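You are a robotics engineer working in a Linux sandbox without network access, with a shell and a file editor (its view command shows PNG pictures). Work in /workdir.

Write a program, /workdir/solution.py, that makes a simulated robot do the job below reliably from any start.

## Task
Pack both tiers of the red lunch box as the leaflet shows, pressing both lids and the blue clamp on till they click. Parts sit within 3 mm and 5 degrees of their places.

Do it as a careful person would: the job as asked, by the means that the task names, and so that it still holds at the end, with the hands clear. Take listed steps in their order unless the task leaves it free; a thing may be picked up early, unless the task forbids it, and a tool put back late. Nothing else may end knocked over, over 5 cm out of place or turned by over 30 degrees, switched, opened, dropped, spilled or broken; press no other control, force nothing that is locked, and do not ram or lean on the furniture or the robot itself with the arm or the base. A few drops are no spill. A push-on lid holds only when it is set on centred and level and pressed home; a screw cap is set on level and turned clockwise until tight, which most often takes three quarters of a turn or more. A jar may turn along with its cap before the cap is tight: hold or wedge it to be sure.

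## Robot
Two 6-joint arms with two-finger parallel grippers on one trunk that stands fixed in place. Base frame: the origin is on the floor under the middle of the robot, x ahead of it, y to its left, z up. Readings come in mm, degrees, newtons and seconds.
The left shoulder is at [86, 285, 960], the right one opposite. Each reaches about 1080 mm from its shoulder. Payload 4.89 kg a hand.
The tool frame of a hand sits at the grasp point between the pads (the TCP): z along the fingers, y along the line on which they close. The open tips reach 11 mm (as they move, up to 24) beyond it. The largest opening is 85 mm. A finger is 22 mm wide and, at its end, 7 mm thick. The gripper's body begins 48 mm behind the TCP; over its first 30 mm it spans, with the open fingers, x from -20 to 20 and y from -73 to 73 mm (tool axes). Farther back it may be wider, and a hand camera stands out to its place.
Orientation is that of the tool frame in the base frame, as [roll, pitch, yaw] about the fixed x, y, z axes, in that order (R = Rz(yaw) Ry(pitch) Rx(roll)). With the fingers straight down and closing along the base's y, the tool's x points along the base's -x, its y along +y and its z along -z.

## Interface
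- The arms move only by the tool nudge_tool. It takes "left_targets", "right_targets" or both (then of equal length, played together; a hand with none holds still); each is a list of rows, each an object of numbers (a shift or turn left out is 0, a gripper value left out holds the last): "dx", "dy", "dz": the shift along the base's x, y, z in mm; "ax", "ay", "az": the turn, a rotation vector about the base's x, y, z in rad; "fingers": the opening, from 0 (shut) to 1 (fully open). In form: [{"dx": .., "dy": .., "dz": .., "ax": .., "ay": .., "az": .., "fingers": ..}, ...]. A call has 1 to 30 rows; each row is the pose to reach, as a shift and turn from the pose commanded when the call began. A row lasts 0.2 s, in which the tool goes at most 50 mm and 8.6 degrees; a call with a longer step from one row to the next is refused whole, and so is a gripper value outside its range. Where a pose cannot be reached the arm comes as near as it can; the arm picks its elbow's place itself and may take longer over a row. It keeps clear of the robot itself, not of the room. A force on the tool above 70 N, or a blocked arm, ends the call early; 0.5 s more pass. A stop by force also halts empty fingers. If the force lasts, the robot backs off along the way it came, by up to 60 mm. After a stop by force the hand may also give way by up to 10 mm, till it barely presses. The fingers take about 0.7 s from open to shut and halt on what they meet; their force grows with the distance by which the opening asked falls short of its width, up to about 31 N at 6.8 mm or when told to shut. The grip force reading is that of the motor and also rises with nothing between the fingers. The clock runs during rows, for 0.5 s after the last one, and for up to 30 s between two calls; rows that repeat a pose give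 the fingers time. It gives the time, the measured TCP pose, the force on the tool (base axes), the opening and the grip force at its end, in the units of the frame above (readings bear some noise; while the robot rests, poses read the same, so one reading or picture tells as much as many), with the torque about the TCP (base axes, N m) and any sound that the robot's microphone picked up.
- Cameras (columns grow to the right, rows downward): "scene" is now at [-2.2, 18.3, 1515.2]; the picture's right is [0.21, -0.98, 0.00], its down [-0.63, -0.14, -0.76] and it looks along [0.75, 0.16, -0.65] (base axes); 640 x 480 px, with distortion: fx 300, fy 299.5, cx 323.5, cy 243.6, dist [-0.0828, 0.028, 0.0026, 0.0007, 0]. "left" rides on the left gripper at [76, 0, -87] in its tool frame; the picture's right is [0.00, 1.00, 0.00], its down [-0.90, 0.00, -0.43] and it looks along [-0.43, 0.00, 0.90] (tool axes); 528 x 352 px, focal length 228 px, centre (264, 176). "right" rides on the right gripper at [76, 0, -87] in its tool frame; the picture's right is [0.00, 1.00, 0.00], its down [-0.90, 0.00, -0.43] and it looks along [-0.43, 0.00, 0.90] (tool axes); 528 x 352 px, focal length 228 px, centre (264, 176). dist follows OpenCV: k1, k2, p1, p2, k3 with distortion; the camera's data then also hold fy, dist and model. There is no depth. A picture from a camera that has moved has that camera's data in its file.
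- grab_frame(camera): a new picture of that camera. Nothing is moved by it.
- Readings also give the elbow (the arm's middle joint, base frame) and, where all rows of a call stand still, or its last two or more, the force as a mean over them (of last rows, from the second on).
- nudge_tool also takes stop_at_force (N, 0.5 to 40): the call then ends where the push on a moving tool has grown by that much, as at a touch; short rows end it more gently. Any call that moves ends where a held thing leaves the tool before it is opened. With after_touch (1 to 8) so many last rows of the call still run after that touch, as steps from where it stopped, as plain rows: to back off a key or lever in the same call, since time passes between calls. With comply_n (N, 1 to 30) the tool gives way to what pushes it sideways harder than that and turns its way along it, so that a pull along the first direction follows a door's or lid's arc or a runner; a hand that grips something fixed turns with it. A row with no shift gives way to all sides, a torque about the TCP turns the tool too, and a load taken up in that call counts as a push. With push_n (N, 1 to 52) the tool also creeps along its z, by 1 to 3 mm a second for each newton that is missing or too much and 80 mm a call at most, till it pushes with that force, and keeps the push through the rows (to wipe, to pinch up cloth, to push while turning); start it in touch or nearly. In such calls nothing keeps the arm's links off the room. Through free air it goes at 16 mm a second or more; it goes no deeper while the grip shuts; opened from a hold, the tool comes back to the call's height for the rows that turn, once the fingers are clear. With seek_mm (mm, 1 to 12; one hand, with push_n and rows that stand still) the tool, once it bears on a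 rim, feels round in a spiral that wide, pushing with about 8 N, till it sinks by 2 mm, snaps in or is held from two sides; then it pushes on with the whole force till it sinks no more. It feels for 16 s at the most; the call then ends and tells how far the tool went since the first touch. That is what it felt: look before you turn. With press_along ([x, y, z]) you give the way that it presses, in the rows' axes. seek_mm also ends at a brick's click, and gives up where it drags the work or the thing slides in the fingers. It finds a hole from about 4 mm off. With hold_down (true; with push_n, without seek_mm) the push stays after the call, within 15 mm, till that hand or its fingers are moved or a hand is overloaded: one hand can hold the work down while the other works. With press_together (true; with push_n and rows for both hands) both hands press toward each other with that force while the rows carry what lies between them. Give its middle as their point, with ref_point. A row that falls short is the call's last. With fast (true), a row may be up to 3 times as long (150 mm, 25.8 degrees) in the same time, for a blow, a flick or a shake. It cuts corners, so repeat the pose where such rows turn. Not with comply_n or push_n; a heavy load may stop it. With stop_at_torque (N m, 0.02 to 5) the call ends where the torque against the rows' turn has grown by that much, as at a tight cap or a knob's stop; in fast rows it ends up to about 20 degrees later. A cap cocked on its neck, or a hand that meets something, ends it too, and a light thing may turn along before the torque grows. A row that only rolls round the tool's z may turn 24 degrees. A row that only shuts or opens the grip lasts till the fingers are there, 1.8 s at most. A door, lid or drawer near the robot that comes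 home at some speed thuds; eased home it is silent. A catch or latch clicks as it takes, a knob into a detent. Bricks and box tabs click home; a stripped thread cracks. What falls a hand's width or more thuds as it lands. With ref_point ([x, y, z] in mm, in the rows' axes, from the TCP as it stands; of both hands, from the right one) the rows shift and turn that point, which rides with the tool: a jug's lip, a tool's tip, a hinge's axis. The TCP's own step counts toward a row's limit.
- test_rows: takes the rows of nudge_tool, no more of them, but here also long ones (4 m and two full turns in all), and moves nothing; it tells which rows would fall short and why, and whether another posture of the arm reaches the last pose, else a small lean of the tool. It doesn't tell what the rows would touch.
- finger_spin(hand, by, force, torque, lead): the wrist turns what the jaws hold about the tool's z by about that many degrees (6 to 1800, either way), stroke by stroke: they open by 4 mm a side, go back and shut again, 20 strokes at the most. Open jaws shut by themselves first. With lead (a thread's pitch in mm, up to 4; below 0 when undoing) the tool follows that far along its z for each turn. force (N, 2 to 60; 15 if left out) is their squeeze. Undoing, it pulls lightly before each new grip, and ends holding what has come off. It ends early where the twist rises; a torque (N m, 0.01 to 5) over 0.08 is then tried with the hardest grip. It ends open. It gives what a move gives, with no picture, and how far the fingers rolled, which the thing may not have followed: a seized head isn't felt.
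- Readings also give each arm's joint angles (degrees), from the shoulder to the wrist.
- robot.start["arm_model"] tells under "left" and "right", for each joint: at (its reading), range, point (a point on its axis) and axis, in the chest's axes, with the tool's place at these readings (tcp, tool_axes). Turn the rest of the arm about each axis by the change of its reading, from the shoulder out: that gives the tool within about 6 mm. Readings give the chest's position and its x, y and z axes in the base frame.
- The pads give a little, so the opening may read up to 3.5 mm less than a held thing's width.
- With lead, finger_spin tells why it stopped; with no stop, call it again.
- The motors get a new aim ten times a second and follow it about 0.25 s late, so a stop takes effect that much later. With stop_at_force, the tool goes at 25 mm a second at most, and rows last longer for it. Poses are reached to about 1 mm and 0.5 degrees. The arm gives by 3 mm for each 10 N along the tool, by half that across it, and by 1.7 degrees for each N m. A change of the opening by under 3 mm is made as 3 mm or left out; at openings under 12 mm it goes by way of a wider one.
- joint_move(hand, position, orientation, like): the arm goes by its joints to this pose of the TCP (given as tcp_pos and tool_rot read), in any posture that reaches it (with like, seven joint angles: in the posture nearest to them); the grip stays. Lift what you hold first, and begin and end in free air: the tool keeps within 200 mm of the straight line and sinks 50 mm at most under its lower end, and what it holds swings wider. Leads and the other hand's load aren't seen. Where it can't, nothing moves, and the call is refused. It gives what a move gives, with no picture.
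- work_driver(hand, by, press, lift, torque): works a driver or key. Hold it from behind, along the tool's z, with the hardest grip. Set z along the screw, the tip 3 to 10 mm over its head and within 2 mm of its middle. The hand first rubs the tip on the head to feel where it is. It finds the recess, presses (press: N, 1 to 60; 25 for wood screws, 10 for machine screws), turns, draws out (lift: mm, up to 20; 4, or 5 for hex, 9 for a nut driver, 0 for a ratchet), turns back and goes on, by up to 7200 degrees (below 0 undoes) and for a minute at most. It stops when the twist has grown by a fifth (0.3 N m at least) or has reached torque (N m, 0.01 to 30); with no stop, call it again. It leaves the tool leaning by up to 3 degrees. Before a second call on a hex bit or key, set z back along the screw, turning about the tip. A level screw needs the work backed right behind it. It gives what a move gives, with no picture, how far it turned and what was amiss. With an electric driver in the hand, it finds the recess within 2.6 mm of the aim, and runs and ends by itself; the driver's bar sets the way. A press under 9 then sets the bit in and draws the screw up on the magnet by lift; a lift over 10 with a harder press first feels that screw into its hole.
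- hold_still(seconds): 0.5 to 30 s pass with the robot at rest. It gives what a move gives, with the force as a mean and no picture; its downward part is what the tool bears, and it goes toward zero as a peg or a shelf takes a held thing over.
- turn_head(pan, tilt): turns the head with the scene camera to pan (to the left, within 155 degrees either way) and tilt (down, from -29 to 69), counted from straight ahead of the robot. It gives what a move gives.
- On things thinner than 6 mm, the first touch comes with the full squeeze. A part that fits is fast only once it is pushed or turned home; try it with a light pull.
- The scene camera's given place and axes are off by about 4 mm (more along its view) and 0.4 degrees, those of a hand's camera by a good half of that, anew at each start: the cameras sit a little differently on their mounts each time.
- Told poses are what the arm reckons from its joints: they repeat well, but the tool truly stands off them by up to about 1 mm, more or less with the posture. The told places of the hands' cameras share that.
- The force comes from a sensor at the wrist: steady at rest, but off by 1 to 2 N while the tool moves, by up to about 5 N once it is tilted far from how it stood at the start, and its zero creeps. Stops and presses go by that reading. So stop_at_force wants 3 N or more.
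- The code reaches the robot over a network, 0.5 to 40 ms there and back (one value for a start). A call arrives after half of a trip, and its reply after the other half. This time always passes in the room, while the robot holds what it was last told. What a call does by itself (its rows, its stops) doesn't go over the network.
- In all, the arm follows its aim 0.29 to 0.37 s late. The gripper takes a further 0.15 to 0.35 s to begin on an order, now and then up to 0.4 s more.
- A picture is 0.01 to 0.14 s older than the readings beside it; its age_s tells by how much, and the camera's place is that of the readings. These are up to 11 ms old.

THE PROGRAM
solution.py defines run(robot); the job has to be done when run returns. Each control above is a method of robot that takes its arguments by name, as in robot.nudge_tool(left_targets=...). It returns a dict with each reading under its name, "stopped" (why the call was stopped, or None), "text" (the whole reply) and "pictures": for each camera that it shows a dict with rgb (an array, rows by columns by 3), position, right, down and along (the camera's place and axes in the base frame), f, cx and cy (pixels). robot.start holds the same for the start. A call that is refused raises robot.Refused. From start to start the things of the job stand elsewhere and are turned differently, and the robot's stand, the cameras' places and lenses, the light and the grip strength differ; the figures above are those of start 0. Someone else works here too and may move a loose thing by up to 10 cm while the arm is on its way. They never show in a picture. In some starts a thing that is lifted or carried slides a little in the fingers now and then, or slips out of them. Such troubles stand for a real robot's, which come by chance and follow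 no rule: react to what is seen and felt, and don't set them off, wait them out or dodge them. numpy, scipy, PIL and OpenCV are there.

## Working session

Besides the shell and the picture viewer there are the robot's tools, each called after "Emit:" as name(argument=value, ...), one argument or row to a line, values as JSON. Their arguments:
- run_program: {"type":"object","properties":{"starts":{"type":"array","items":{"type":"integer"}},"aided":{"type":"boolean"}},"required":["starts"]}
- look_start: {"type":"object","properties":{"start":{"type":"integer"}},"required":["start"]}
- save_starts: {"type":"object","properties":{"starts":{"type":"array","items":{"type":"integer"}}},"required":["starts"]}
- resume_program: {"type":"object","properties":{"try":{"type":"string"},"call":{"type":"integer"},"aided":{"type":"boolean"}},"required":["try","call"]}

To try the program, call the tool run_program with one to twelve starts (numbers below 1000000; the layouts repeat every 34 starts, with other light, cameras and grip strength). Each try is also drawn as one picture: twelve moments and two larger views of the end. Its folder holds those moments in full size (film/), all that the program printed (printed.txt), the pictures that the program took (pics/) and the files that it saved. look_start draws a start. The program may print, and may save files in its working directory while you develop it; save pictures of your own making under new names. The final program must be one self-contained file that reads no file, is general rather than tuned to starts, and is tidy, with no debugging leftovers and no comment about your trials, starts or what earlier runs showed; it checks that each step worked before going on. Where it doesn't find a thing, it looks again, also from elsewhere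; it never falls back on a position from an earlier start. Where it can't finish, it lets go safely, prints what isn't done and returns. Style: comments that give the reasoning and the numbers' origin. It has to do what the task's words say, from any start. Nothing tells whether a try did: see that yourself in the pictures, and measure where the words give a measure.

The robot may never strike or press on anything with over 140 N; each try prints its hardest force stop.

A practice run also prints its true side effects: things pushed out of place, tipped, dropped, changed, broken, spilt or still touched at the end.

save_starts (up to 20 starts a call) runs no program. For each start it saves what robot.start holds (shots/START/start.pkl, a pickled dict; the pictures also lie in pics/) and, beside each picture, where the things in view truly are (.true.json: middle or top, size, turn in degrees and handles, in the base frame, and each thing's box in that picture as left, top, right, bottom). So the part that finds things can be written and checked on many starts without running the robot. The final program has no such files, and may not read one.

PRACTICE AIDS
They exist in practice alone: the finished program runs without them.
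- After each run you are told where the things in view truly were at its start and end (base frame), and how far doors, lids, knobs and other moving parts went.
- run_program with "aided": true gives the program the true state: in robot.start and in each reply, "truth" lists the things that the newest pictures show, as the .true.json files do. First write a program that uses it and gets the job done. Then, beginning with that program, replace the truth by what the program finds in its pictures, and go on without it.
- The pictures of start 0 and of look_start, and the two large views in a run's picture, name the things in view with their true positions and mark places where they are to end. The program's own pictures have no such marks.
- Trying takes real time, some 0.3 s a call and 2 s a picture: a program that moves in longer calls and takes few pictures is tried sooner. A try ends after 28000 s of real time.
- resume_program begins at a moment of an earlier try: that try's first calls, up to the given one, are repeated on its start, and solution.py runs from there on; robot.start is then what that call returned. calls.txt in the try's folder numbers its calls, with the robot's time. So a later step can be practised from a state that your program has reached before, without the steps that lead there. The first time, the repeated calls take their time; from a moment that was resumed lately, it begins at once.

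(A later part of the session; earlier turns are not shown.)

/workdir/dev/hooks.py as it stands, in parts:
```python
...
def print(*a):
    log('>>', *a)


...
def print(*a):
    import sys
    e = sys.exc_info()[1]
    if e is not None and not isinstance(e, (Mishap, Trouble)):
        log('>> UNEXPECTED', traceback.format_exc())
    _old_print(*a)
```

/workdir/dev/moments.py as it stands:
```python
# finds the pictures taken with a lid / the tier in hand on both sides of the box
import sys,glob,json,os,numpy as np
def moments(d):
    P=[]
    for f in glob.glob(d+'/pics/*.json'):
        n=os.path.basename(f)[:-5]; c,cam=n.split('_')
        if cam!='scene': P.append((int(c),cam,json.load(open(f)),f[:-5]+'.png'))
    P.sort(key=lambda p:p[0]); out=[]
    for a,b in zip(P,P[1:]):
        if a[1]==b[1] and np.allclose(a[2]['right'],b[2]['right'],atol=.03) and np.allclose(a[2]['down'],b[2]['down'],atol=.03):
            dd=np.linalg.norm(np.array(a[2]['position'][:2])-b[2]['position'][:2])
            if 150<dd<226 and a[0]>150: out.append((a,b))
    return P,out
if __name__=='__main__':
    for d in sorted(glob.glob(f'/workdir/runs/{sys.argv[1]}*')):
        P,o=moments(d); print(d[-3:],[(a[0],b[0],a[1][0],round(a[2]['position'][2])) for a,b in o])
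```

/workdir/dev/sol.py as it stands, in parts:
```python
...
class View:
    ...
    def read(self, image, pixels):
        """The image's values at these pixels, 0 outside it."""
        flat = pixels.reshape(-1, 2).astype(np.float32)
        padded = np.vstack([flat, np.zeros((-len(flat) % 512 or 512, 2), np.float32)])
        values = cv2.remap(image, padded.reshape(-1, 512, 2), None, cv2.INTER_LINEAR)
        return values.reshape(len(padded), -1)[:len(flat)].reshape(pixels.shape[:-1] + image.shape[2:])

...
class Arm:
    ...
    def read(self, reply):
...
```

Emit:
run_program(
  starts=[271,273,274,275,276,277,278,280,282,288,293,296],
)

```text
start 271: the program ran to its end; ended at 2393 s after 1224 calls; force stops 0; side effects: none; picture: runs/060_start271/film.png
truly, at the start (base frame, mm): lunch box middle [809.0, 109.0, 753.0], turned 92.0 degrees; box divider middle [687.0, 95.0, 747.0], turned 78.0 degrees; side dish tier middle [835.0, 287.0, 753.0], turned 4.0 degrees; rice roll middle [798.0, -304.0, 757.0], turned -172.0 degrees; rice roll middle [869.0, -313.0, 757.0], turned -87.0 degrees; rice roll middle [914.0, -222.0, 757.0], turned 43.0 degrees; sesame toast finger middle [649.0, -309.0, 741.0], turned 179.0 degrees; sesame toast finger middle [722.0, -333.0, 752.0], turned 29.0 degrees; salad cup middle [965.0, -360.0, 751.0], turned 86.0 degrees; stew cup middle [825.0, -404.0, 743.0], turned 43.0 degrees; omelette slice middle [922.0, 194.0, 742.0], turned 148.0 degrees; omelette slice middle [805.0, -198.0, 754.0], turned 142.0 degrees; small sausage middle [665.0, -385.0, 739.0], turned 107.0 degrees; small sausage middle [648.0, -21.0, 739.0], turned 114.0 degrees; cherry tomato middle [785.0, -12.0, 742.0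], turned 161.0 degrees; cherry tomato middle [1018.0, -194.0, 741.0], turned 139.0 degrees
truly, at the end (base frame, mm): lunch box middle [807.0, 110.0, 753.0], turned 91.0 degrees; side dish tier middle [807.0, 110.0, 808.0], turned 91.0 degrees; sealing lid middle [807.0, 110.0, 781.0], turned -89.0 degrees; lunch box lid middle [807.0, 110.0, 836.0], turned -89.0 degrees; lid clamp middle [807.0, 110.0, 803.0], turned -89.0 degrees
Trying again: the toast finger has slipped out of the hand.
The lunch box is packed and closed.

start 273: the program ran to its end; ended at 2299 s after 1190 calls; force stops 0; side effects: none; picture: runs/060_start273/film.png
truly, at the start (base frame, mm): lunch box middle [776.0, 144.0, 753.0], turned -94.0 degrees; box divider middle [657.0, 274.0, 747.0], turned 19.0 degrees; side dish tier middle [801.0, 335.0, 753.0], turned -4.0 degrees; rice roll middle [653.0, 72.0, 745.0], turned -70.0 degrees; rice roll middle [843.0, -230.0, 757.0], turned -137.0 degrees; rice roll middle [680.0, -23.0, 757.0], turned -58.0 degrees; sesame toast finger middle [640.0, -354.0, 740.0], turned 114.0 degrees; sesame toast finger middle [719.0, -363.0, 740.0], turned -26.0 degrees; salad cup middle [719.0, -150.0, 755.0], turned -2.0 degrees; stew cup middle [812.0, 2.0, 755.0], turned -17.0 degrees; omelette slice middle [689.0, -238.0, 754.0], turned -42.0 degrees; omelette slice middle [968.0, 200.0, 742.0], turned 3.0 degrees; small sausage middle [919.0, 108.0, 739.0], turned 143.0 degrees; small sausage middle [831.0, -348.0, 739.0], turned 135.0 degrees; cherry tomato middle [868.0, 42.0, 741.0], turned 83.0 degrees; cherry tomato middle [680.0, -354.0, 741.0], turned 180.0 degrees
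truly, at the end (base frame, mm): lunch box middle [774.0, 143.0, 753.0], turned -94.0 degrees; side dish tier middle [773.0, 143.0, 808.0], turned 85.0 degrees; sealing lid middle [774.0, 143.0, 781.0], turned 85.0 degrees; lunch box lid middle [773.0, 143.0, 836.0], turned 85.0 degrees; lid clamp middle [774.0, 143.0, 803.0], turned -95.0 degrees
Trying again: the omelette slice has slipped out of the hand.
The omelette slice is not where it was; looking for it.
The lunch box is packed and closed.

start 274: the program ran to its end; ended at 2619 s after 1414 calls; force stops 0; side effects: none; picture: runs/060_start274/film.png
truly, at the start (base frame, mm): lunch box middle [774.0, 193.0, 753.0], turned -95.0 degrees; box divider middle [678.0, 362.0, 747.0], turned 21.0 degrees; side dish tier middle [803.0, 396.0, 753.0], turned 106.0 degrees; rice roll middle [921.0, 187.0, 745.0], turned -88.0 degrees; rice roll middle [799.0, 28.0, 757.0], turned 56.0 degrees; rice roll middle [702.0, -288.0, 745.0], turned -31.0 degrees; sesame toast finger middle [778.0, -300.0, 740.0], turned 108.0 degrees; sesame toast finger middle [630.0, -125.0, 752.0], turned 51.0 degrees; salad cup middle [656.0, 166.0, 743.0], turned -108.0 degrees; stew cup middle [929.0, -152.0, 751.0], turned 129.0 degrees; omelette slice middle [597.0, 97.0, 742.0], turned -9.0 degrees; omelette slice middle [964.0, 268.0, 742.0], turned 86.0 degrees; small sausage middle [905.0, 25.0, 751.0], turned -68.0 degrees; small sausage middle [596.0, -253.0, 739.0], turned 89.0 degrees; cherry tomato middle [595.0, -182.0, 741.0], turned -66.0 degrees; cherry tomato middle [871.0, -225.0, 753.0], turned 82.0 degrees
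truly, at the end (base frame, mm): lunch box middle [819.0, 186.0, 753.0], turned -95.0 degrees; side dish tier middle [819.0, 187.0, 808.0], turned -95.0 degrees; sealing lid middle [819.0, 186.0, 781.0], turned -95.0 degrees; lunch box lid middle [819.0, 187.0, 836.0], turned 85.0 degrees; lid clamp middle [819.0, 186.0, 803.0], turned 85.0 degrees
Trying again: the left arm was stopped in row 6 (left hand): the held thing left the tool; the commanded pose is now the measured one.
The rice roll is not where it was; looking for it.
Trying again: the left arm was stopped in row 3 (left hand): the held thing left the tool; the commanded pose is now the measured one.
Trying again: the fingers met something beside the omelette slice.
The omelette slice is not where it was; looking for it.
The lunch box is packed and closed.

start 275: the program ran to its end; ended at 1776 s after 929 calls; force stops 0; side effects: none; picture: runs/060_start275/film.png
truly, at the start (base frame, mm): lunch box middle [815.0, -17.0, 753.0], turned -90.0 degrees; box divider middle [705.0, 67.0, 747.0], turned 172.0 degrees; side dish tier middle [690.0, 208.0, 753.0], turned 3.0 degrees; rice roll middle [965.0, -326.0, 745.0], turned -10.0 degrees; rice roll middle [650.0, -510.0, 745.0], turned 69.0 degrees; rice roll middle [865.0, -177.0, 757.0], turned 164.0 degrees; sesame toast finger middle [622.0, -398.0, 752.0], turned -177.0 degrees; sesame toast finger middle [587.0, -130.0, 740.0], turned -20.0 degrees; salad cup middle [596.0, -28.0, 743.0], turned -144.0 degrees; stew cup middle [847.0, -297.0, 755.0], turned 38.0 degrees; omelette slice middle [657.0, -68.0, 742.0], turned 83.0 degrees; omelette slice middle [960.0, -208.0, 742.0], turned -18.0 degrees; small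 sausage middle [890.0, -407.0, 751.0], turned -1.0 degrees; small sausage middle [757.0, -299.0, 751.0], turned -29.0 degrees; cherry tomato middle [730.0, -489.0, 741.0], turned -133.0 degrees; cherry tomato middle [810.0, -184.0, 753.0], turned 150.0 degrees
truly, at the end (base frame, mm): lunch box middle [795.0, -16.0, 753.0], turned -90.0 degrees; side dish tier middle [795.0, -16.0, 808.0], turned -90.0 degrees; sealing lid middle [795.0, -16.0, 781.0], turned 90.0 degrees; lunch box lid middle [795.0, -16.0, 836.0], turned 90.0 degrees; lid clamp middle [795.0, -16.0, 803.0], turned 90.0 degrees
The lunch box is packed and closed.

start 276: the program ran to its end; ended at 2253 s after 1169 calls; force stops 0; side effects: none; picture: runs/060_start276/film.png
truly, at the start (base frame, mm): lunch box middle [756.0, 77.0, 753.0], turned -90.0 degrees; box divider middle [643.0, 266.0, 747.0], turned -33.0 degrees; side dish tier middle [826.0, 297.0, 753.0], turned 12.0 degrees; rice roll middle [590.0, -34.0, 745.0], turned -1.0 degrees; rice roll middle [600.0, -383.0, 745.0], turned 60.0 degrees; rice roll middle [955.0, -256.0, 752.0], turned -89.0 degrees; sesame toast finger middle [742.0, -367.0, 748.0], turned -16.0 degrees; sesame toast finger middle [614.0, -138.0, 746.0], turned -147.0 degrees; salad cup middle [755.0, -176.0, 755.0], turned 102.0 degrees; stew cup middle [807.0, -365.0, 750.0], turned 174.0 degrees; omelette slice middle [590.0, 38.0, 742.0], turned 68.0 degrees; omelette slice middle [666.0, -268.0, 754.0], turned 21.0 degrees; small sausage middle [779.0, -100.0, 751.0], turned 56.0 degrees; small sausage middle [921.0, 122.0, 739.0], turned 9.0 degrees; cherry tomato middle [867.0, 42.0, 741.0], turned -164.0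 degrees; cherry tomato middle [920.0, -324.0, 753.0], turned -128.0 degrees
truly, at the end (base frame, mm): lunch box middle [759.0, 75.0, 753.0], turned -89.0 degrees; side dish tier middle [759.0, 76.0, 808.0], turned -89.0 degrees; sealing lid middle [759.0, 75.0, 781.0], turned 91.0 degrees; lunch box lid middle [759.0, 76.0, 836.0], turned -89.0 degrees; lid clamp middle [759.0, 75.0, 803.0], turned 91.0 degrees
Trying again: the left arm was stopped in row 4 (left hand): the held thing left the tool; the commanded pose is now the measured one.
Trying again: the right arm was stopped in row 19 (right hand): the held thing left the tool; the commanded pose is now the measured one.
The rice roll is not where it was; looking for it.
Trying again: the left arm was stopped in row 3 (left hand): the held thing left the tool; the commanded pose is now the measured one.
The lunch box is packed and closed.

start 277: the program ran to its end; ended at 2258 s after 1174 calls; force stops 0; side effects: none; picture: runs/060_start277/film.png
truly, at the start (base frame, mm): lunch box middle [839.0, 143.0, 753.0], turned 179.0 degrees; box divider middle [620.0, 205.0, 747.0], turned -174.0 degrees; side dish tier middle [783.0, 353.0, 753.0], turned 129.0 degrees; rice roll middle [683.0, 197.0, 745.0], turned -114.0 degrees; rice roll middle [962.0, -221.0, 746.0], turned 24.0 degrees; rice roll middle [720.0, -200.0, 757.0], turned -92.0 degrees; sesame toast finger middle [633.0, 49.0, 745.0], turned -26.0 degrees; sesame toast finger middle [725.0, -322.0, 740.0], turned -67.0 degrees; salad cup middle [882.0, 29.0, 751.0], turned 170.0 degrees; stew cup middle [806.0, -333.0, 743.0], turned 1.0 degrees; omelette slice middle [818.0, -82.0, 754.0], turned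 20.0 degrees; omelette slice middle [656.0, -281.0, 754.0], turned 144.0 degrees; small sausage middle [618.0, -203.0, 751.0], turned -147.0 degrees; small sausage middle [842.0, -264.0, 751.0], turned 0.0 degrees; cherry tomato middle [582.0, -288.0, 741.0], turned 37.0 degrees; cherry tomato middle [628.0, -74.0, 753.0], turned 16.0 degrees
truly, at the end (base frame, mm): lunch box middle [841.0, 144.0, 753.0], turned 179.0 degrees; side dish tier middle [841.0, 144.0, 808.0], turned 179.0 degrees; sealing lid middle [841.0, 144.0, 781.0], turned 179.0 degrees; lunch box lid middle [841.0, 144.0, 836.0], turned 180.0 degrees; lid clamp middle [841.0, 144.0, 803.0], turned 179.0 degrees
The lunch box is packed and closed.

start 278: the program ran to its end; ended at 2269 s after 1139 calls; force stops 0; side effects: none; picture: runs/060_start278/film.png
truly, at the start (base frame, mm): lunch box middle [758.0, 35.0, 753.0], turned -96.0 degrees; box divider middle [759.0, 321.0, 747.0], turned 44.0 degrees; side dish tier middle [771.0, 198.0, 753.0], turned 1.0 degrees; rice roll middle [886.0, 16.0, 745.0], turned -40.0 degrees; rice roll middle [699.0, -316.0, 757.0], turned 107.0 degrees; rice roll middle [868.0, -65.0, 752.0], turned 159.0 degrees; sesame toast finger middle [633.0, -41.0, 740.0], turned -62.0 degrees; sesame toast finger middle [601.0, -407.0, 741.0], turned -148.0 degrees; salad cup middle [646.0, -123.0, 755.0], turned 15.0 degrees; stew cup middle [784.0, -386.0, 755.0], turned -36.0 degrees; omelette slice middle [596.0, -216.0, 742.0], turned 64.0 degrees; omelette slice middle [627.0, 155.0, 742.0], turned 105.0 degrees; small sausage middle [857.0, -442.0, 739.0], turned -29.0 degrees; small sausage middle [970.0, -275.0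, 739.0], turned -92.0 degrees; cherry tomato middle [973.0, -123.0, 741.0], turned -72.0 degrees; cherry tomato middle [900.0, -383.0, 753.0], turned -93.0 degrees
truly, at the end (base frame, mm): lunch box middle [759.0, 34.0, 753.0], turned -95.0 degrees; side dish tier middle [759.0, 34.0, 808.0], turned 85.0 degrees; sealing lid middle [759.0, 34.0, 781.0], turned -95.0 degrees; lunch box lid middle [759.0, 34.0, 836.0], turned -95.0 degrees; lid clamp middle [759.0, 34.0, 803.0], turned 85.0 degrees
The lunch box is packed and closed.

start 280: the program ran to its end; ended at 2100 s after 1090 calls; force stops 0; side effects: none; picture: runs/060_start280/film.png
truly, at the start (base frame, mm): lunch box middle [776.0, 193.0, 753.0], turned -69.0 degrees; box divider middle [927.0, 283.0, 747.0], turned -83.0 degrees; side dish tier middle [758.0, 436.0, 753.0], turned -5.0 degrees; rice roll middle [767.0, 28.0, 757.0], turned -106.0 degrees; rice roll middle [619.0, 219.0, 745.0], turned -65.0 degrees; rice roll middle [657.0, -96.0, 757.0], turned -19.0 degrees; sesame toast finger middle [673.0, -300.0, 740.0], turned 83.0 degrees; sesame toast finger middle [612.0, -190.0, 741.0], turned -18.0 degrees; salad cup middle [934.0, -120.0, 755.0], turned 114.0 degrees; stew cup middle [636.0, 100.0, 743.0], turned -173.0 degrees; omelette slice middle [806.0, -33.0, 754.0], turned 166.0 degrees; omelette slice middle [632.0, 309.0, 742.0], turned -46.0 degrees; small sausage middle [936.0, -266.0, 746.0], turned -71.0 degrees; small sausage middle [928.0, -18.0, 751.0], turned 116.0 degrees; cherry tomato middle [840.0, 27.0, 753.0], turned 87.0 degrees; cherry tomato middle [770.0, -182.0, 753.0], turned -34.0 degrees
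truly, at the end (base frame, mm): lunch box middle [777.0, 192.0, 753.0], turned -69.0 degrees; side dish tier middle [778.0, 191.0, 808.0], turned 111.0 degrees; sealing lid middle [777.0, 192.0, 781.0], turned 111.0 degrees; lunch box lid middle [778.0, 191.0, 836.0], turned 110.0 degrees; lid clamp middle [777.0, 192.0, 803.0], turned -70.0 degrees
The lunch box is packed and closed.

start 282: the program ran to its end; ended at 2386 s after 1267 calls; force stops 0; side effects: none; picture: runs/060_start282/film.png
truly, at the start (base frame, mm): lunch box middle [775.0, 219.0, 753.0], turned -89.0 degrees; box divider middle [938.0, 173.0, 747.0], turned -107.0 degrees; side dish tier middle [831.0, 389.0, 753.0], turned 1.0 degrees; rice roll middle [963.0, 53.0, 745.0], turned 102.0 degrees; rice roll middle [650.0, -303.0, 745.0], turned -84.0 degrees; rice roll middle [700.0, -112.0, 757.0], turned 156.0 degrees; sesame toast finger middle [663.0, 83.0, 752.0], turned 73.0 degrees; sesame toast finger middle [918.0, -113.0, 747.0], turned -72.0 degrees; salad cup middle [602.0, 179.0, 743.0], turned 101.0 degrees; stew cup middle [782.0, -39.0, 755.0], turned -115.0 degrees; omelette slice middle [634.0, 258.0, 742.0], turned 177.0 degrees; omelette slice middle [775.0, 80.0, 754.0], turned 168.0 degrees; small sausage middle [681.0, 167.0, 739.0], turned 104.0 degrees; small sausage middle [861.0, -260.0, 739.0], turned 136.0 degrees; cherry tomato middle [583.0, 105.0, 741.0], turned -114.0 degrees; cherry tomato middle [885.0, -179.0, 753.0], turned -6.0 degrees
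truly, at the end (base frame, mm): lunch box middle [778.0, 219.0, 753.0], turned -89.0 degrees; side dish tier middle [778.0, 219.0, 808.0], turned -89.0 degrees; sealing lid middle [778.0, 219.0, 781.0], turned -89.0 degrees; lunch box lid middle [778.0, 219.0, 836.0], turned -89.0 degrees; lid clamp middle [778.0, 219.0, 803.0], turned -89.0 degrees
Trying again: the left arm was stopped in row 8 (left hand): the held thing left the tool; the commanded pose is now the measured one.
The stew cup is not where it was; looking for it.
Trying again: the left arm was stopped in row 6 (left hand): the held thing left the tool; the commanded pose is now the measured one.
The broccoli is not where it was; looking for it.
Trying again: the right arm was stopped in row 7 (right hand): the held thing left the tool; the commanded pose is now the measured one.
The broccoli is not where it was; looking for it.
The lunch box is packed and closed.

start 288: the program ran to its end; ended at 2432 s after 1269 calls; force stops 0; side effects: none; picture: runs/060_start288/film.png
truly, at the start (base frame, mm): lunch box middle [730.0, 121.0, 753.0], turned 0.0 degrees; box divider middle [611.0, 276.0, 747.0], turned 176.0 degrees; side dish tier middle [781.0, 283.0, 753.0], turned 2.0 degrees; rice roll middle [707.0, -358.0, 749.0], turned 17.0 degrees; rice roll middle [736.0, 23.0, 746.0], turned -96.0 degrees; rice roll middle [803.0, -359.0, 745.0], turned 71.0 degrees; sesame toast finger middle [876.0, -241.0, 752.0], turned 86.0 degrees; sesame toast finger middle [713.0, -76.0, 752.0], turned -109.0 degrees; salad cup middle [959.0, -63.0, 751.0], turned -67.0 degrees; stew cup middle [907.0, 43.0, 743.0], turned -96.0 degrees; omelette slice middle [616.0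, -178.0, 748.0], turned 127.0 degrees; omelette slice middle [677.0, 9.0, 740.0], turned 160.0 degrees; small sausage middle [630.0, -374.0, 739.0], turned 145.0 degrees; small sausage middle [794.0, -278.0, 751.0], turned 114.0 degrees; cherry tomato middle [585.0, 50.0, 741.0], turned -101.0 degrees; cherry tomato middle [931.0, -202.0, 753.0], turned 103.0 degrees
truly, at the end (base frame, mm): lunch box middle [734.0, 121.0, 753.0], turned 1.0 degrees; side dish tier middle [734.0, 121.0, 808.0], turned 1.0 degrees; sealing lid middle [734.0, 121.0, 781.0], turned -179.0 degrees; lunch box lid middle [734.0, 121.0, 836.0], turned -179.0 degrees; lid clamp middle [734.0, 121.0, 803.0], turned 1.0 degrees
Trying again: the rice roll has slipped out of the hand.
The rice roll is not where it was; looking for it.
Trying again: the upper tier does not sit in the hand as it should.
Trying again: the upper tier does not sit in the hand as it should.
Trying again: the upper tier does not sit in the hand as it should.
Trying again: the right arm was stopped in row 21 (right hand): the held thing left the tool; the commanded pose is now the measured one.
The lunch box is packed and closed.

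start 293: the program ran to its end; ended at 2167 s after 1115 calls; force stops 0; side effects: none; picture: runs/060_start293/film.png
truly, at the start (base frame, mm): lunch box middle [769.0, 190.0, 753.0], turned 3.0 degrees; box divider middle [617.0, 217.0, 747.0], turned -47.0 degrees; side dish tier middle [809.0, 341.0, 753.0], turned -12.0 degrees; rice roll middle [787.0, 51.0, 745.0], turned 63.0 degrees; rice roll middle [636.0, 65.0, 745.0], turned -164.0 degrees; rice roll middle [816.0, -20.0, 757.0], turned -75.0 degrees; sesame toast finger middle [719.0, -201.0, 752.0], turned 48.0 degrees; sesame toast finger middle [602.0, -319.0, 740.0], turned -19.0 degrees; salad cup middle [950.0, -44.0, 743.0], turned -45.0 degrees; stew cup middle [775.0, -322.0, 743.0], turned 163.0 degrees; omelette slice middle [936.0, -126.0, 750.0], turned -153.0 degrees; omelette slice middle [593.0, 118.0, 742.0], turned -176.0 degrees; small sausage middle [963.0, 29.0, 739.0], turned -139.0 degrees; small sausage middle [703.0, 58.0, 739.0], turned 177.0 degrees; cherry tomato middle [586.0, -213.0, 741.0], turned -78.0 degrees; cherry tomato middle [583.0, -84.0, 741.0], turned -31.0 degrees
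truly, at the end (base frame, mm): lunch box middle [768.0, 190.0, 753.0], turned 3.0 degrees; side dish tier middle [768.0, 190.0, 808.0], turned 3.0 degrees; sealing lid middle [768.0, 190.0, 781.0], turned -177.0 degrees; lunch box lid middle [768.0, 190.0, 836.0], turned 3.0 degrees; lid clamp middle [768.0, 190.0, 803.0], turned -177.0 degrees
Trying again: the omelette slice cannot be gripped.
Trying again: the omelette slice cannot be gripped.
The lunch box is packed and closed.

start 296: the program ran to its end; ended at 2142 s after 1111 calls; force stops 0; side effects: none; picture: runs/060_start296/film.png
truly, at the start (base frame, mm): lunch box middle [848.0, 72.0, 753.0], turned -166.0 degrees; box divider middle [608.0, 12.0, 747.0], turned 6.0 degrees; side dish tier middle [723.0, 232.0, 753.0], turned -1.0 degrees; rice roll middle [641.0, -287.0, 757.0], turned 99.0 degrees; rice roll middle [703.0, -184.0, 757.0], turned -107.0 degrees; rice roll middle [761.0, -282.0, 757.0], turned -90.0 degrees; sesame toast finger middle [845.0, -409.0, 749.0], turned 172.0 degrees; sesame toast finger middle [639.0, -433.0, 740.0], turned 130.0 degrees; salad cup middle [953.0, -164.0, 743.0], turned -4.0 degrees; stew cup middle [692.0, 1.0, 743.0], turned -44.0 degrees; omelette slice middle [877.0, -341.0, 754.0], turned -103.0 degrees; omelette slice middle [793.0, -193.0, 754.0], turned 60.0 degrees; small sausage middle [598.0, -75.0, 739.0], turned 126.0 degrees; small sausage middle [963.0, -377.0, 739.0], turned -89.0 degrees; cherry tomato middle [587.0, -163.0, 741.0], turned -62.0 degrees; cherry tomato middle [785.0, -443.0, 741.0], turned 73.0 degrees
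truly, at the end (base frame, mm): lunch box middle [811.0, 91.0, 753.0], turned -166.0 degrees; side dish tier middle [812.0, 92.0, 808.0], turned 14.0 degrees; sealing lid middle [811.0, 91.0, 781.0], turned 14.0 degrees; lunch box lid middle [812.0, 92.0, 836.0], turned 14.0 degrees; lid clamp middle [811.0, 91.0, 803.0], turned -166.0 degrees
Trying again: the rice roll has slipped out of the hand.
The rice roll is not where it was; looking for it.
The rice roll is not where it was; looking for it.
The rice roll is not where it was; looking for it.
Trying again: the right arm was stopped in row 3 (right hand): the held thing left the tool; the commanded pose is now the measured one.
The lunch box is packed and closed.
```

```bash
cd /workdir/dev; cat > packed2.py <<'E'
# both tiers just before their lids go on, seen from above in the box's true frame (ribs to the right)
import sys,glob,json,numpy as np,cv2
from moments import moments
END={271:(807,110,91),273:(774,143,-94),274:(819,186,-95),275:(795,-16,-90),276:(759,75,-89),277:(841,144,179),278:(759,34,-95),280:(777,192,-69),282:(778,219,-89),288:(734,121,1),293:(768,190,3),296:(811,91,-166)}
tiles=[]
for d in sorted(glob.glob(f'/workdir/runs/{sys.argv[1]}*')):
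    P,o=moments(d); P=[p for p in P if p[0]>0]; s=int(d[-3:])
    calls=[int(l.split()[0]) for l in open(d+'/calls.txt') if 'grab_frame' in l]
    num={p[0]:c for p,c in zip(P,calls)}
    tier=[i for i,(a,b) in enumerate(o) if 955<a[2]['position'][2]<970][0]
    low,top=o[tier-1],o[-1]; print(s,num[top[1][0]],end='; ')
    x,y,a=END[s]; a=np.radians(a); u,v=np.meshgrid(np.arange(-95,95,.5),np.arange(60,-60,-.5)); row=[]
    for pair,z in ((low,756),(top,814)):
        W=np.stack([x+u*np.cos(a)-v*np.sin(a),y+u*np.sin(a)+v*np.cos(a),0*u+z],-1); ims=[]; far=[]
        for p in pair:
            j=p[2]; q=W-j['position']; zz=q@j['along']; px=264+228*(q@j['right'])/zz; py=176+228*(q@j['down'])/zz
            ims.append(cv2.remap(cv2.imread(p[3]),px.astype('f4'),py.astype('f4'),cv2.INTER_CUBIC)); far.append(abs(px-264))
        im=np.where((far[0]>far[1])[...,None],*ims); row.append(np.clip(255*(im/255.)**.75,0,255).astype('u1'))
    t=np.hstack(row); cv2.putText(t,str(s),(3,18),0,.7,(0,255,255),2); tiles.append(t)
cv2.imwrite('/workdir/tmp/a.png',np.vstack([np.hstack(tiles[k:k+2]) for k in range(0,12,2)]))
E
python packed2.py 060; sed -i 's/    s = min((1, -1), key=.*/    s = 1/; s/print(len(inside), .sign., s, .|., /print(len(inside), "|", /' probe.py; grep -n "s = 1\|print" probe.py
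```

```text
271 1156; 273 1114; 274 1351; 275 879; 276 1120; 24:    s = 1
29:    print(len(inside), "|", '; '.join(out))Traceback (most recent call last):
  File "/workdir/dev/packed2.py", line 10, in <module>
    tier=[i for i,(a,b) in enumerate(o) if 955<a[2]['position'][2]<970][0]
         ~~~~~~~~~~~~~~~~~~~~~~~~~~~~~~~~~~~~~~~~~~~~~~~~~~~~~~~~~~~~~~^^^
IndexError: list index out of range
```

View /workdir/tmp/a.png

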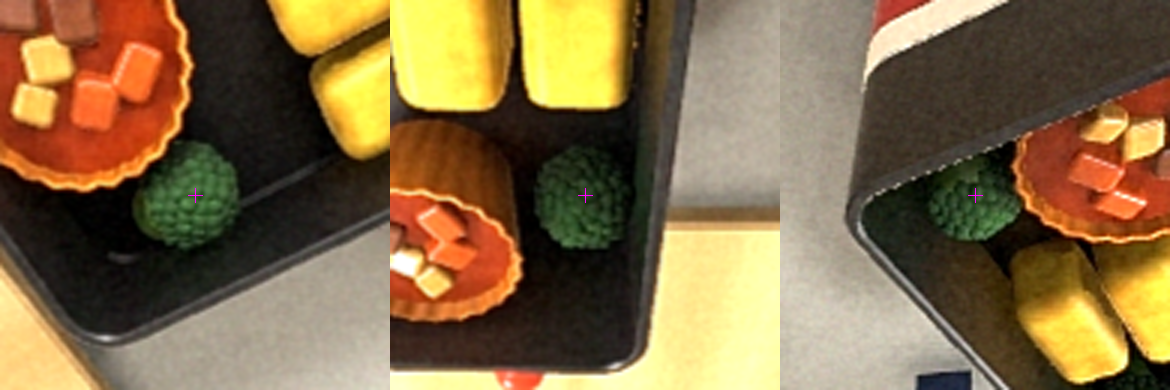

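```bash
cd /workdir; md5sum solution.py dev/final_060.py; cd dev; cat packed2.py; echo ------; cat moments.py; echo ------; cat same.py; echo -----; cat probe.py | head -80
```

```text
95bbc3c8a3eb8bf8e2450281fc88b7e8  solution.py
95bbc3c8a3eb8bf8e2450281fc88b7e8  dev/final_060.py
# both tiers just before their lids go on, seen from above in the box's true frame (ribs to the right)
import sys,glob,json,numpy as np,cv2
from moments import moments
END={271:(807,110,91),273:(774,143,-94),274:(819,186,-95),275:(795,-16,-90),276:(759,75,-89),277:(841,144,179),278:(759,34,-95),280:(777,192,-69),282:(778,219,-89),288:(734,121,1),293:(768,190,3),296:(811,91,-166)}
tiles=[]
for d in sorted(glob.glob(f'/workdir/runs/{sys.argv[1]}*')):
    P,o=moments(d); P=[p for p in P if p[0]>0]; s=int(d[-3:])
    calls=[int(l.split()[0]) for l in open(d+'/calls.txt') if 'grab_frame' in l]
    num={p[0]:c for p,c in zip(P,calls)}
    tier=[i for i,(a,b) in enumerate(o) if 955<a[2]['position'][2]<970][0]
    low,top=o[tier-1],o[-1]; print(s,num[top[1][0]],end='; ')
    x,y,a=END[s]; a=np.radians(a); u,v=np.meshgrid(np.arange(-95,95,.5),np.arange(60,-60,-.5)); row=[]
    for pair,z in ((low,756),(top,814)):
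        W=np.stack([x+u*np.cos(a)-v*np.sin(a),y+u*np.sin(a)+v*np.cos(a),0*u+z],-1); ims=[]; far=[]
        for p in pair:
            j=p[2]; q=W-j['position']; zz=q@j['along']; px=264+228*(q@j['right'])/zz; py=176+228*(q@j['down'])/zz
            ims.append(cv2.remap(cv2.imread(p[3]),px.astype('f4'),py.astype('f4'),cv2.INTER_CUBIC)); far.append(abs(px-264))
        im=np.where((far[0]>far[1])[...,None],*ims); row.append(np.clip(255*(im/255.)**.75,0,255).astype('u1'))
    t=np.hstack(row); cv2.putText(t,str(s),(3,18),0,.7,(0,255,255),2); tiles.append(t)
cv2.imwrite('/workdir/tmp/a.png',np.vstack([np.hstack(tiles[k:k+2]) for k in range(0,12,2)]))
------
# finds the pictures taken with a lid / the tier in hand on both sides of the box
import sys,glob,json,os,numpy as np
def moments(d):
    P=[]
    for f in glob.glob(d+'/pics/*.json'):
        n=os.path.basename(f)[:-5]; c,cam=n.split('_')
        if cam!='scene': P.append((int(c),cam,json.load(open(f)),f[:-5]+'.png'))
    P.sort(key=lambda p:p[0]); out=[]
    for a,b in zip(P,P[1:]):
        if a[1]==b[1] and np.allclose(a[2]['right'],b[2]['right'],atol=.03) and np.allclose(a[2]['down'],b[2]['down'],atol=.03):
            dd=np.linalg.norm(np.array(a[2]['position'][:2])-b[2]['position'][:2])
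            if 150<dd<226 and a[0]>150: out.append((a,b))
    return P,out
if __name__=='__main__':
    for d in sorted(glob.glob(f'/workdir/runs/{sys.argv[1]}*')):
        P,o=moments(d); print(d[-3:],[(a[0],b[0],a[1][0],round(a[2]['position'][2])) for a,b in o])
------
# is a replay's first picture the same as the original's at that call?
import sys,glob,json,os,numpy as np,cv2
from moments import moments
for d in sorted(glob.glob('/workdir/runs/0[5-9]*')):
    n=int(os.path.basename(d)[:3])
    if n<int(sys.argv[1]): continue
    o='/workdir/runs/'+sys.argv[2]+'_'+d.split('_')[-1]
    if not os.path.exists(o) or o==d: continue
    P,_=moments(d); Q,_=moments(o); p=P[0]
    q=[q for q in Q if q[0]==p[0] and q[1]==p[1]] or [min(Q,key=lambda q:abs(q[0]-p[0]))]; q=q[0]
    a,b=[cv2.GaussianBlur(cv2.imread(x[3]),(0,0),1.5).astype(float) for x in (p,q)]
    print(os.path.basename(d),p[0],q[0],'cam diff',np.round(np.array(p[2]['position'])-q[2]['position'],1),'px>25: %.2f%%'%(100*(np.abs(a-b).max(2)>25).mean()))
-----
import numpy as np
PL = {'box divider':[(26,0,90)], 'rice roll':[(-65,0,0),(-29.8,0,0),(5.4,0,0)], 'sesame toast finger':[(41.7,0,0),(68.6,0,0)],
      'salad cup':[(-58.2,0,None)], 'stew cup':[(58.2,0,None)], 'omelette slice':[(0,35.4,0),(0,12.4,0)],
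      'small sausage':[(0,-11.8,0),(0,-35.2,0)], 'broccoli':[(-55.2,36,None),(55.2,36,None)], 'cherry tomato':[(-55.2,-36,None),(55.2,-36,None)]}
def run(robot):
    T = {}
    def add(r):
        for t in r.get('truth') or []:
            T[(t['name'], *np.round(np.array(t['centre'])/6))] = t
    add(robot.start); add(robot.grab_frame(camera='scene'))
    right = np.array(robot.start['pictures']['left']['right']) if 'left' in robot.start.get('pictures', {}) else None
    box = [t for t in T.values() if t['name'] == 'lunch box'][0]
    c = np.array(box['centre'])
    away = (np.array(robot.start['left_tcp_pos']) - c)[:2]; away /= np.linalg.norm(away)
    robot.nudge_tool(left_targets=[dict(dx=float(away[0]*k*10), dy=float(away[1]*k*10), dz=8.*k) for k in range(1, 8)])
    add(robot.grab_frame(camera='left')); add(robot.grab_frame(camera='scene'))
    a = np.radians(box['yaw']); R = np.array([[np.cos(a), np.sin(a)], [-np.sin(a), np.cos(a)]])
    inside = []
    for t in T.values():
        p = R @ (np.array(t['centre']) - c)[:2]
        key = next((k for k in PL if k in t['name']), None)
        if key and abs(p[0]) < 86 and abs(p[1]) < 54: inside.append((key, p, t))
    def off(key, p, s): return min(np.hypot(*(s*p - q[:2])) for q in PL[key])
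    s = 1
    out = []
    for k, p, t in sorted(inside, key=lambda e: e[0]):
        yaw = '' if PL[k][0][2] is None else f"/{(t['yaw']-box['yaw']+45) % 90 - 45:.0f}d"
        out.append(f"{k.split()[-1 if k.split()[0] in ('box','rice','small','cherry') else 0][:4]} {off(k, p, s):.1f}{yaw}" + (f" tilt{t['tilt']}" if t['tilt'] and k not in ('cherry tomato','small sausage') else '') + f" z{t['centre'][2]:.0f}")
    print(len(inside), "|", '; '.join(out))
```

```bash
cd /workdir; ls; ls tries 2>/dev/null | tail -20; cd dev; python moments.py 060 2>&1 | tail -30
```

```text
dev
pics
runs
shots
solution.py
src
start0
tmp
271 [(626, 628, 'l', 927), (664, 666, 'l', 962), (1220, 1222, 'l', 990)]
273 [(557, 559, 'l', 926), (594, 596, 'l', 963), (743, 745, 'l', 1024), (753, 755, 'l', 1025), (765, 767, 'r', 1026), (775, 777, 'r', 1025), (1178, 1180, 'l', 989)]
274 [(550, 552, 'l', 927), (609, 611, 'l', 962), (901, 903, 'l', 1025), (911, 913, 'l', 1025), (923, 925, 'r', 1025), (933, 936, 'r', 1025), (1418, 1420, 'l', 976)]
275 [(420, 422, 'l', 928), (457, 460, 'l', 962), (937, 939, 'l', 989)]
276 [(259, 271, 'l', 879), (652, 654, 'l', 927), (689, 691, 'l', 963), (1184, 1186, 'l', 989)]
277 [(532, 534, 'l', 928), (569, 571, 'l', 1002), (815, 829, 'r', 890), (1185, 1187, 'l', 988)]
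278 [(458, 460, 'l', 927), (495, 498, 'l', 961), (1138, 1140, 'l', 988)]
280 [(473, 475, 'l', 928), (511, 513, 'l', 962), (576, 579, 'l', 930), (1087, 1089, 'l', 989)]
282 [(488, 490, 'l', 928), (524, 526, 'l', 963), (1264, 1266, 'l', 988), (1310, 1316, 'l', 979)]
288 [(187, 189, 'l', 1024), (198, 200, 'l', 1025), (210, 212, 'r', 1024), (220, 222, 'r', 1024), (568, 570, 'l', 927), (606, 608, 'l', 962), (637, 639, 'l', 962), (667, 669, 'l', 962), (697, 699, 'l', 974), (1285, 1287, 'l', 988)]
293 [(471, 474, 'l', 927), (509, 511, 'l', 962), (1127, 1129, 'l', 988)]
296 [(235, 237, 'l', 1025), (245, 247, 'l', 1025), (258, 260, 'r', 1025), (269, 271, 'r', 1024), (577, 579, 'l', 927), (614, 616, 'l', 962), (1122, 1124, 'l', 989)]
```

```bash
cd /workdir/dev; python - <<'E'
s=open('packed2.py').read()
s=s.replace("""    tier=[i for i,(a,b) in enumerate(o) if 955<a[2]['position'][2]<970][0]
    low,top=o[tier-1],o[-1]; print""","""    z=lambda p:p[0][2]['position'][2]
    low=[p for p in o if 924<z(p)<929][0]; top=[p for p in o if 974<z(p)<992 and p[0][0]>low[0][0]+300][0]; print""")
open('packed2.py','w').write(s)
E
python packed2.py 060; ls -la /workdir/tmp/a.png
```

```text
271 1156; 273 1114; 274 1351; 275 879; 276 1120; 277 1121; 278 1075; 280 1023; 282 1199; 288 1219; 293 1064; 296 1060; -rw-r--r-- 1 agent agent 3443520 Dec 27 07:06 /workdir/tmp/a.png
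```

View /workdir/tmp/a.png

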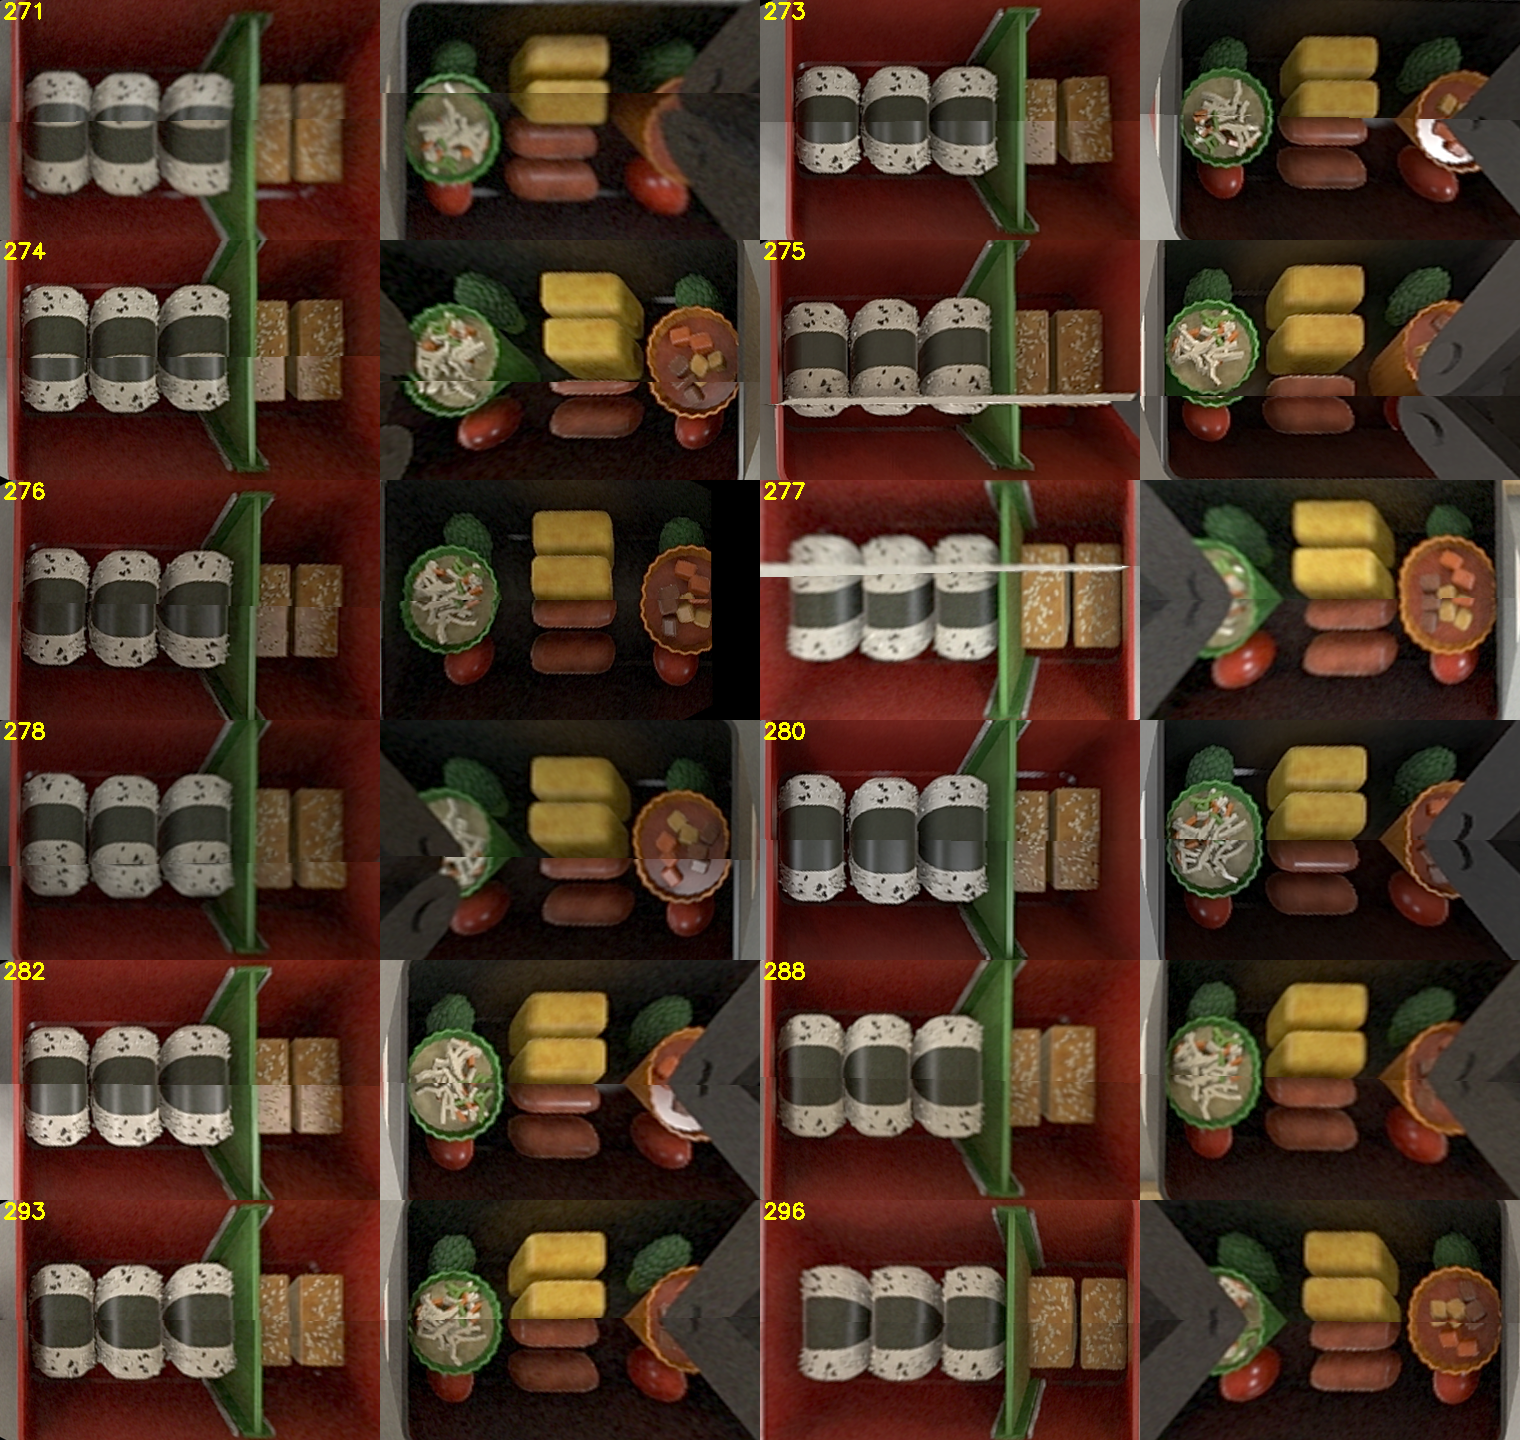

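```bash
cd /workdir; cp dev/probe.py solution.py; ls runs | tail -14
```

```text
059_start267
059_start270
060_start271
060_start273
060_start274
060_start275
060_start276
060_start277
060_start278
060_start280
060_start282
060_start288
060_start293
060_start296
```

Emit:
resume_program(
  try="060_start293",
  call=1064,
  aided=true,
)

```text
start 293: the program ran to its end; ended at 2077 s after 4 calls; force stops 0; side effects: bx lid is still touched; picture: runs/061_start293/film.png
truly, at the start (base frame, mm): lunch box middle [769.0, 190.0, 753.0], turned 3.0 degrees; box divider middle [617.0, 217.0, 747.0], turned -47.0 degrees; side dish tier middle [809.0, 341.0, 753.0], turned -12.0 degrees; rice roll middle [787.0, 51.0, 745.0], turned 63.0 degrees; rice roll middle [636.0, 65.0, 745.0], turned -164.0 degrees; rice roll middle [816.0, -20.0, 757.0], turned -75.0 degrees; sesame toast finger middle [719.0, -201.0, 752.0], turned 48.0 degrees; sesame toast finger middle [602.0, -319.0, 740.0], turned -19.0 degrees; salad cup middle [950.0, -44.0, 743.0], turned -45.0 degrees; stew cup middle [775.0, -322.0, 743.0], turned 163.0 degrees; omelette slice middle [936.0, -126.0, 750.0], turned -153.0 degrees; omelette slice middle [593.0, 118.0, 742.0], turned -176.0 degrees; small sausage middle [963.0, 29.0, 739.0], turned -139.0 degrees; small sausage middle [703.0, 58.0, 739.0], turned 177.0 degrees; cherry tomato middle [586.0, -213.0, 741.0], turned -78.0 degrees; cherry tomato middle [583.0, -84.0, 741.0], turned -31.0 degrees
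truly, at the end (base frame, mm): lunch box middle [767.0, 191.0, 753.0], turned 3.0 degrees; side dish tier middle [767.0, 191.0, 808.0], turned 3.0 degrees; salad cup middle [709.0, 186.0, 807.0], turned -56.0 degrees; stew cup middle [825.0, 194.0, 807.0], turned -103.0 degrees; omelette slice middle [767.0, 202.0, 805.0], turned -177.0 degrees; omelette slice middle [765.0, 226.0, 805.0], turned 3.0 degrees; small sausage middle [769.0, 155.0, 802.0], turned -177.0 degrees; small sausage middle [768.0, 179.0, 802.0], turned -177.0 degrees; cherry tomato middle [823.0, 158.0, 804.0], turned -163.0 degrees; cherry tomato middle [714.0, 152.0, 804.0], turned -111.0 degrees; broccoli floret middle [820.0, 229.0, 805.0], turned -36.0 degrees; broccoli floret middle [710.0, 224.0, 805.0], turned 13.0 degrees; sealing lid middle [767.0, 191.0, 781.0], turned -177.0 degrees; lunch box lid middle [733.0, 364.0, 933.0], turned 3.0 degrees; lid clamp middle [966.0, 382.0, 787.0], turned 23.0 degrees
15 | divi 1.1/0d z751; broc 0.9 z805; toma 1.0 z804; toma 0.3 z804; omel 1.5/0d z805; omel 0.4/0d z805; roll 1.1/0d z749; roll 1.6/0d z749; roll 0.7/0d z749; sala 2.0 z807; sesa 0.4/1d z744; sesa 0.6/0d z744; saus 0.9/0d z802; saus 0.4/0d z802; stew 0.1 z807
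```

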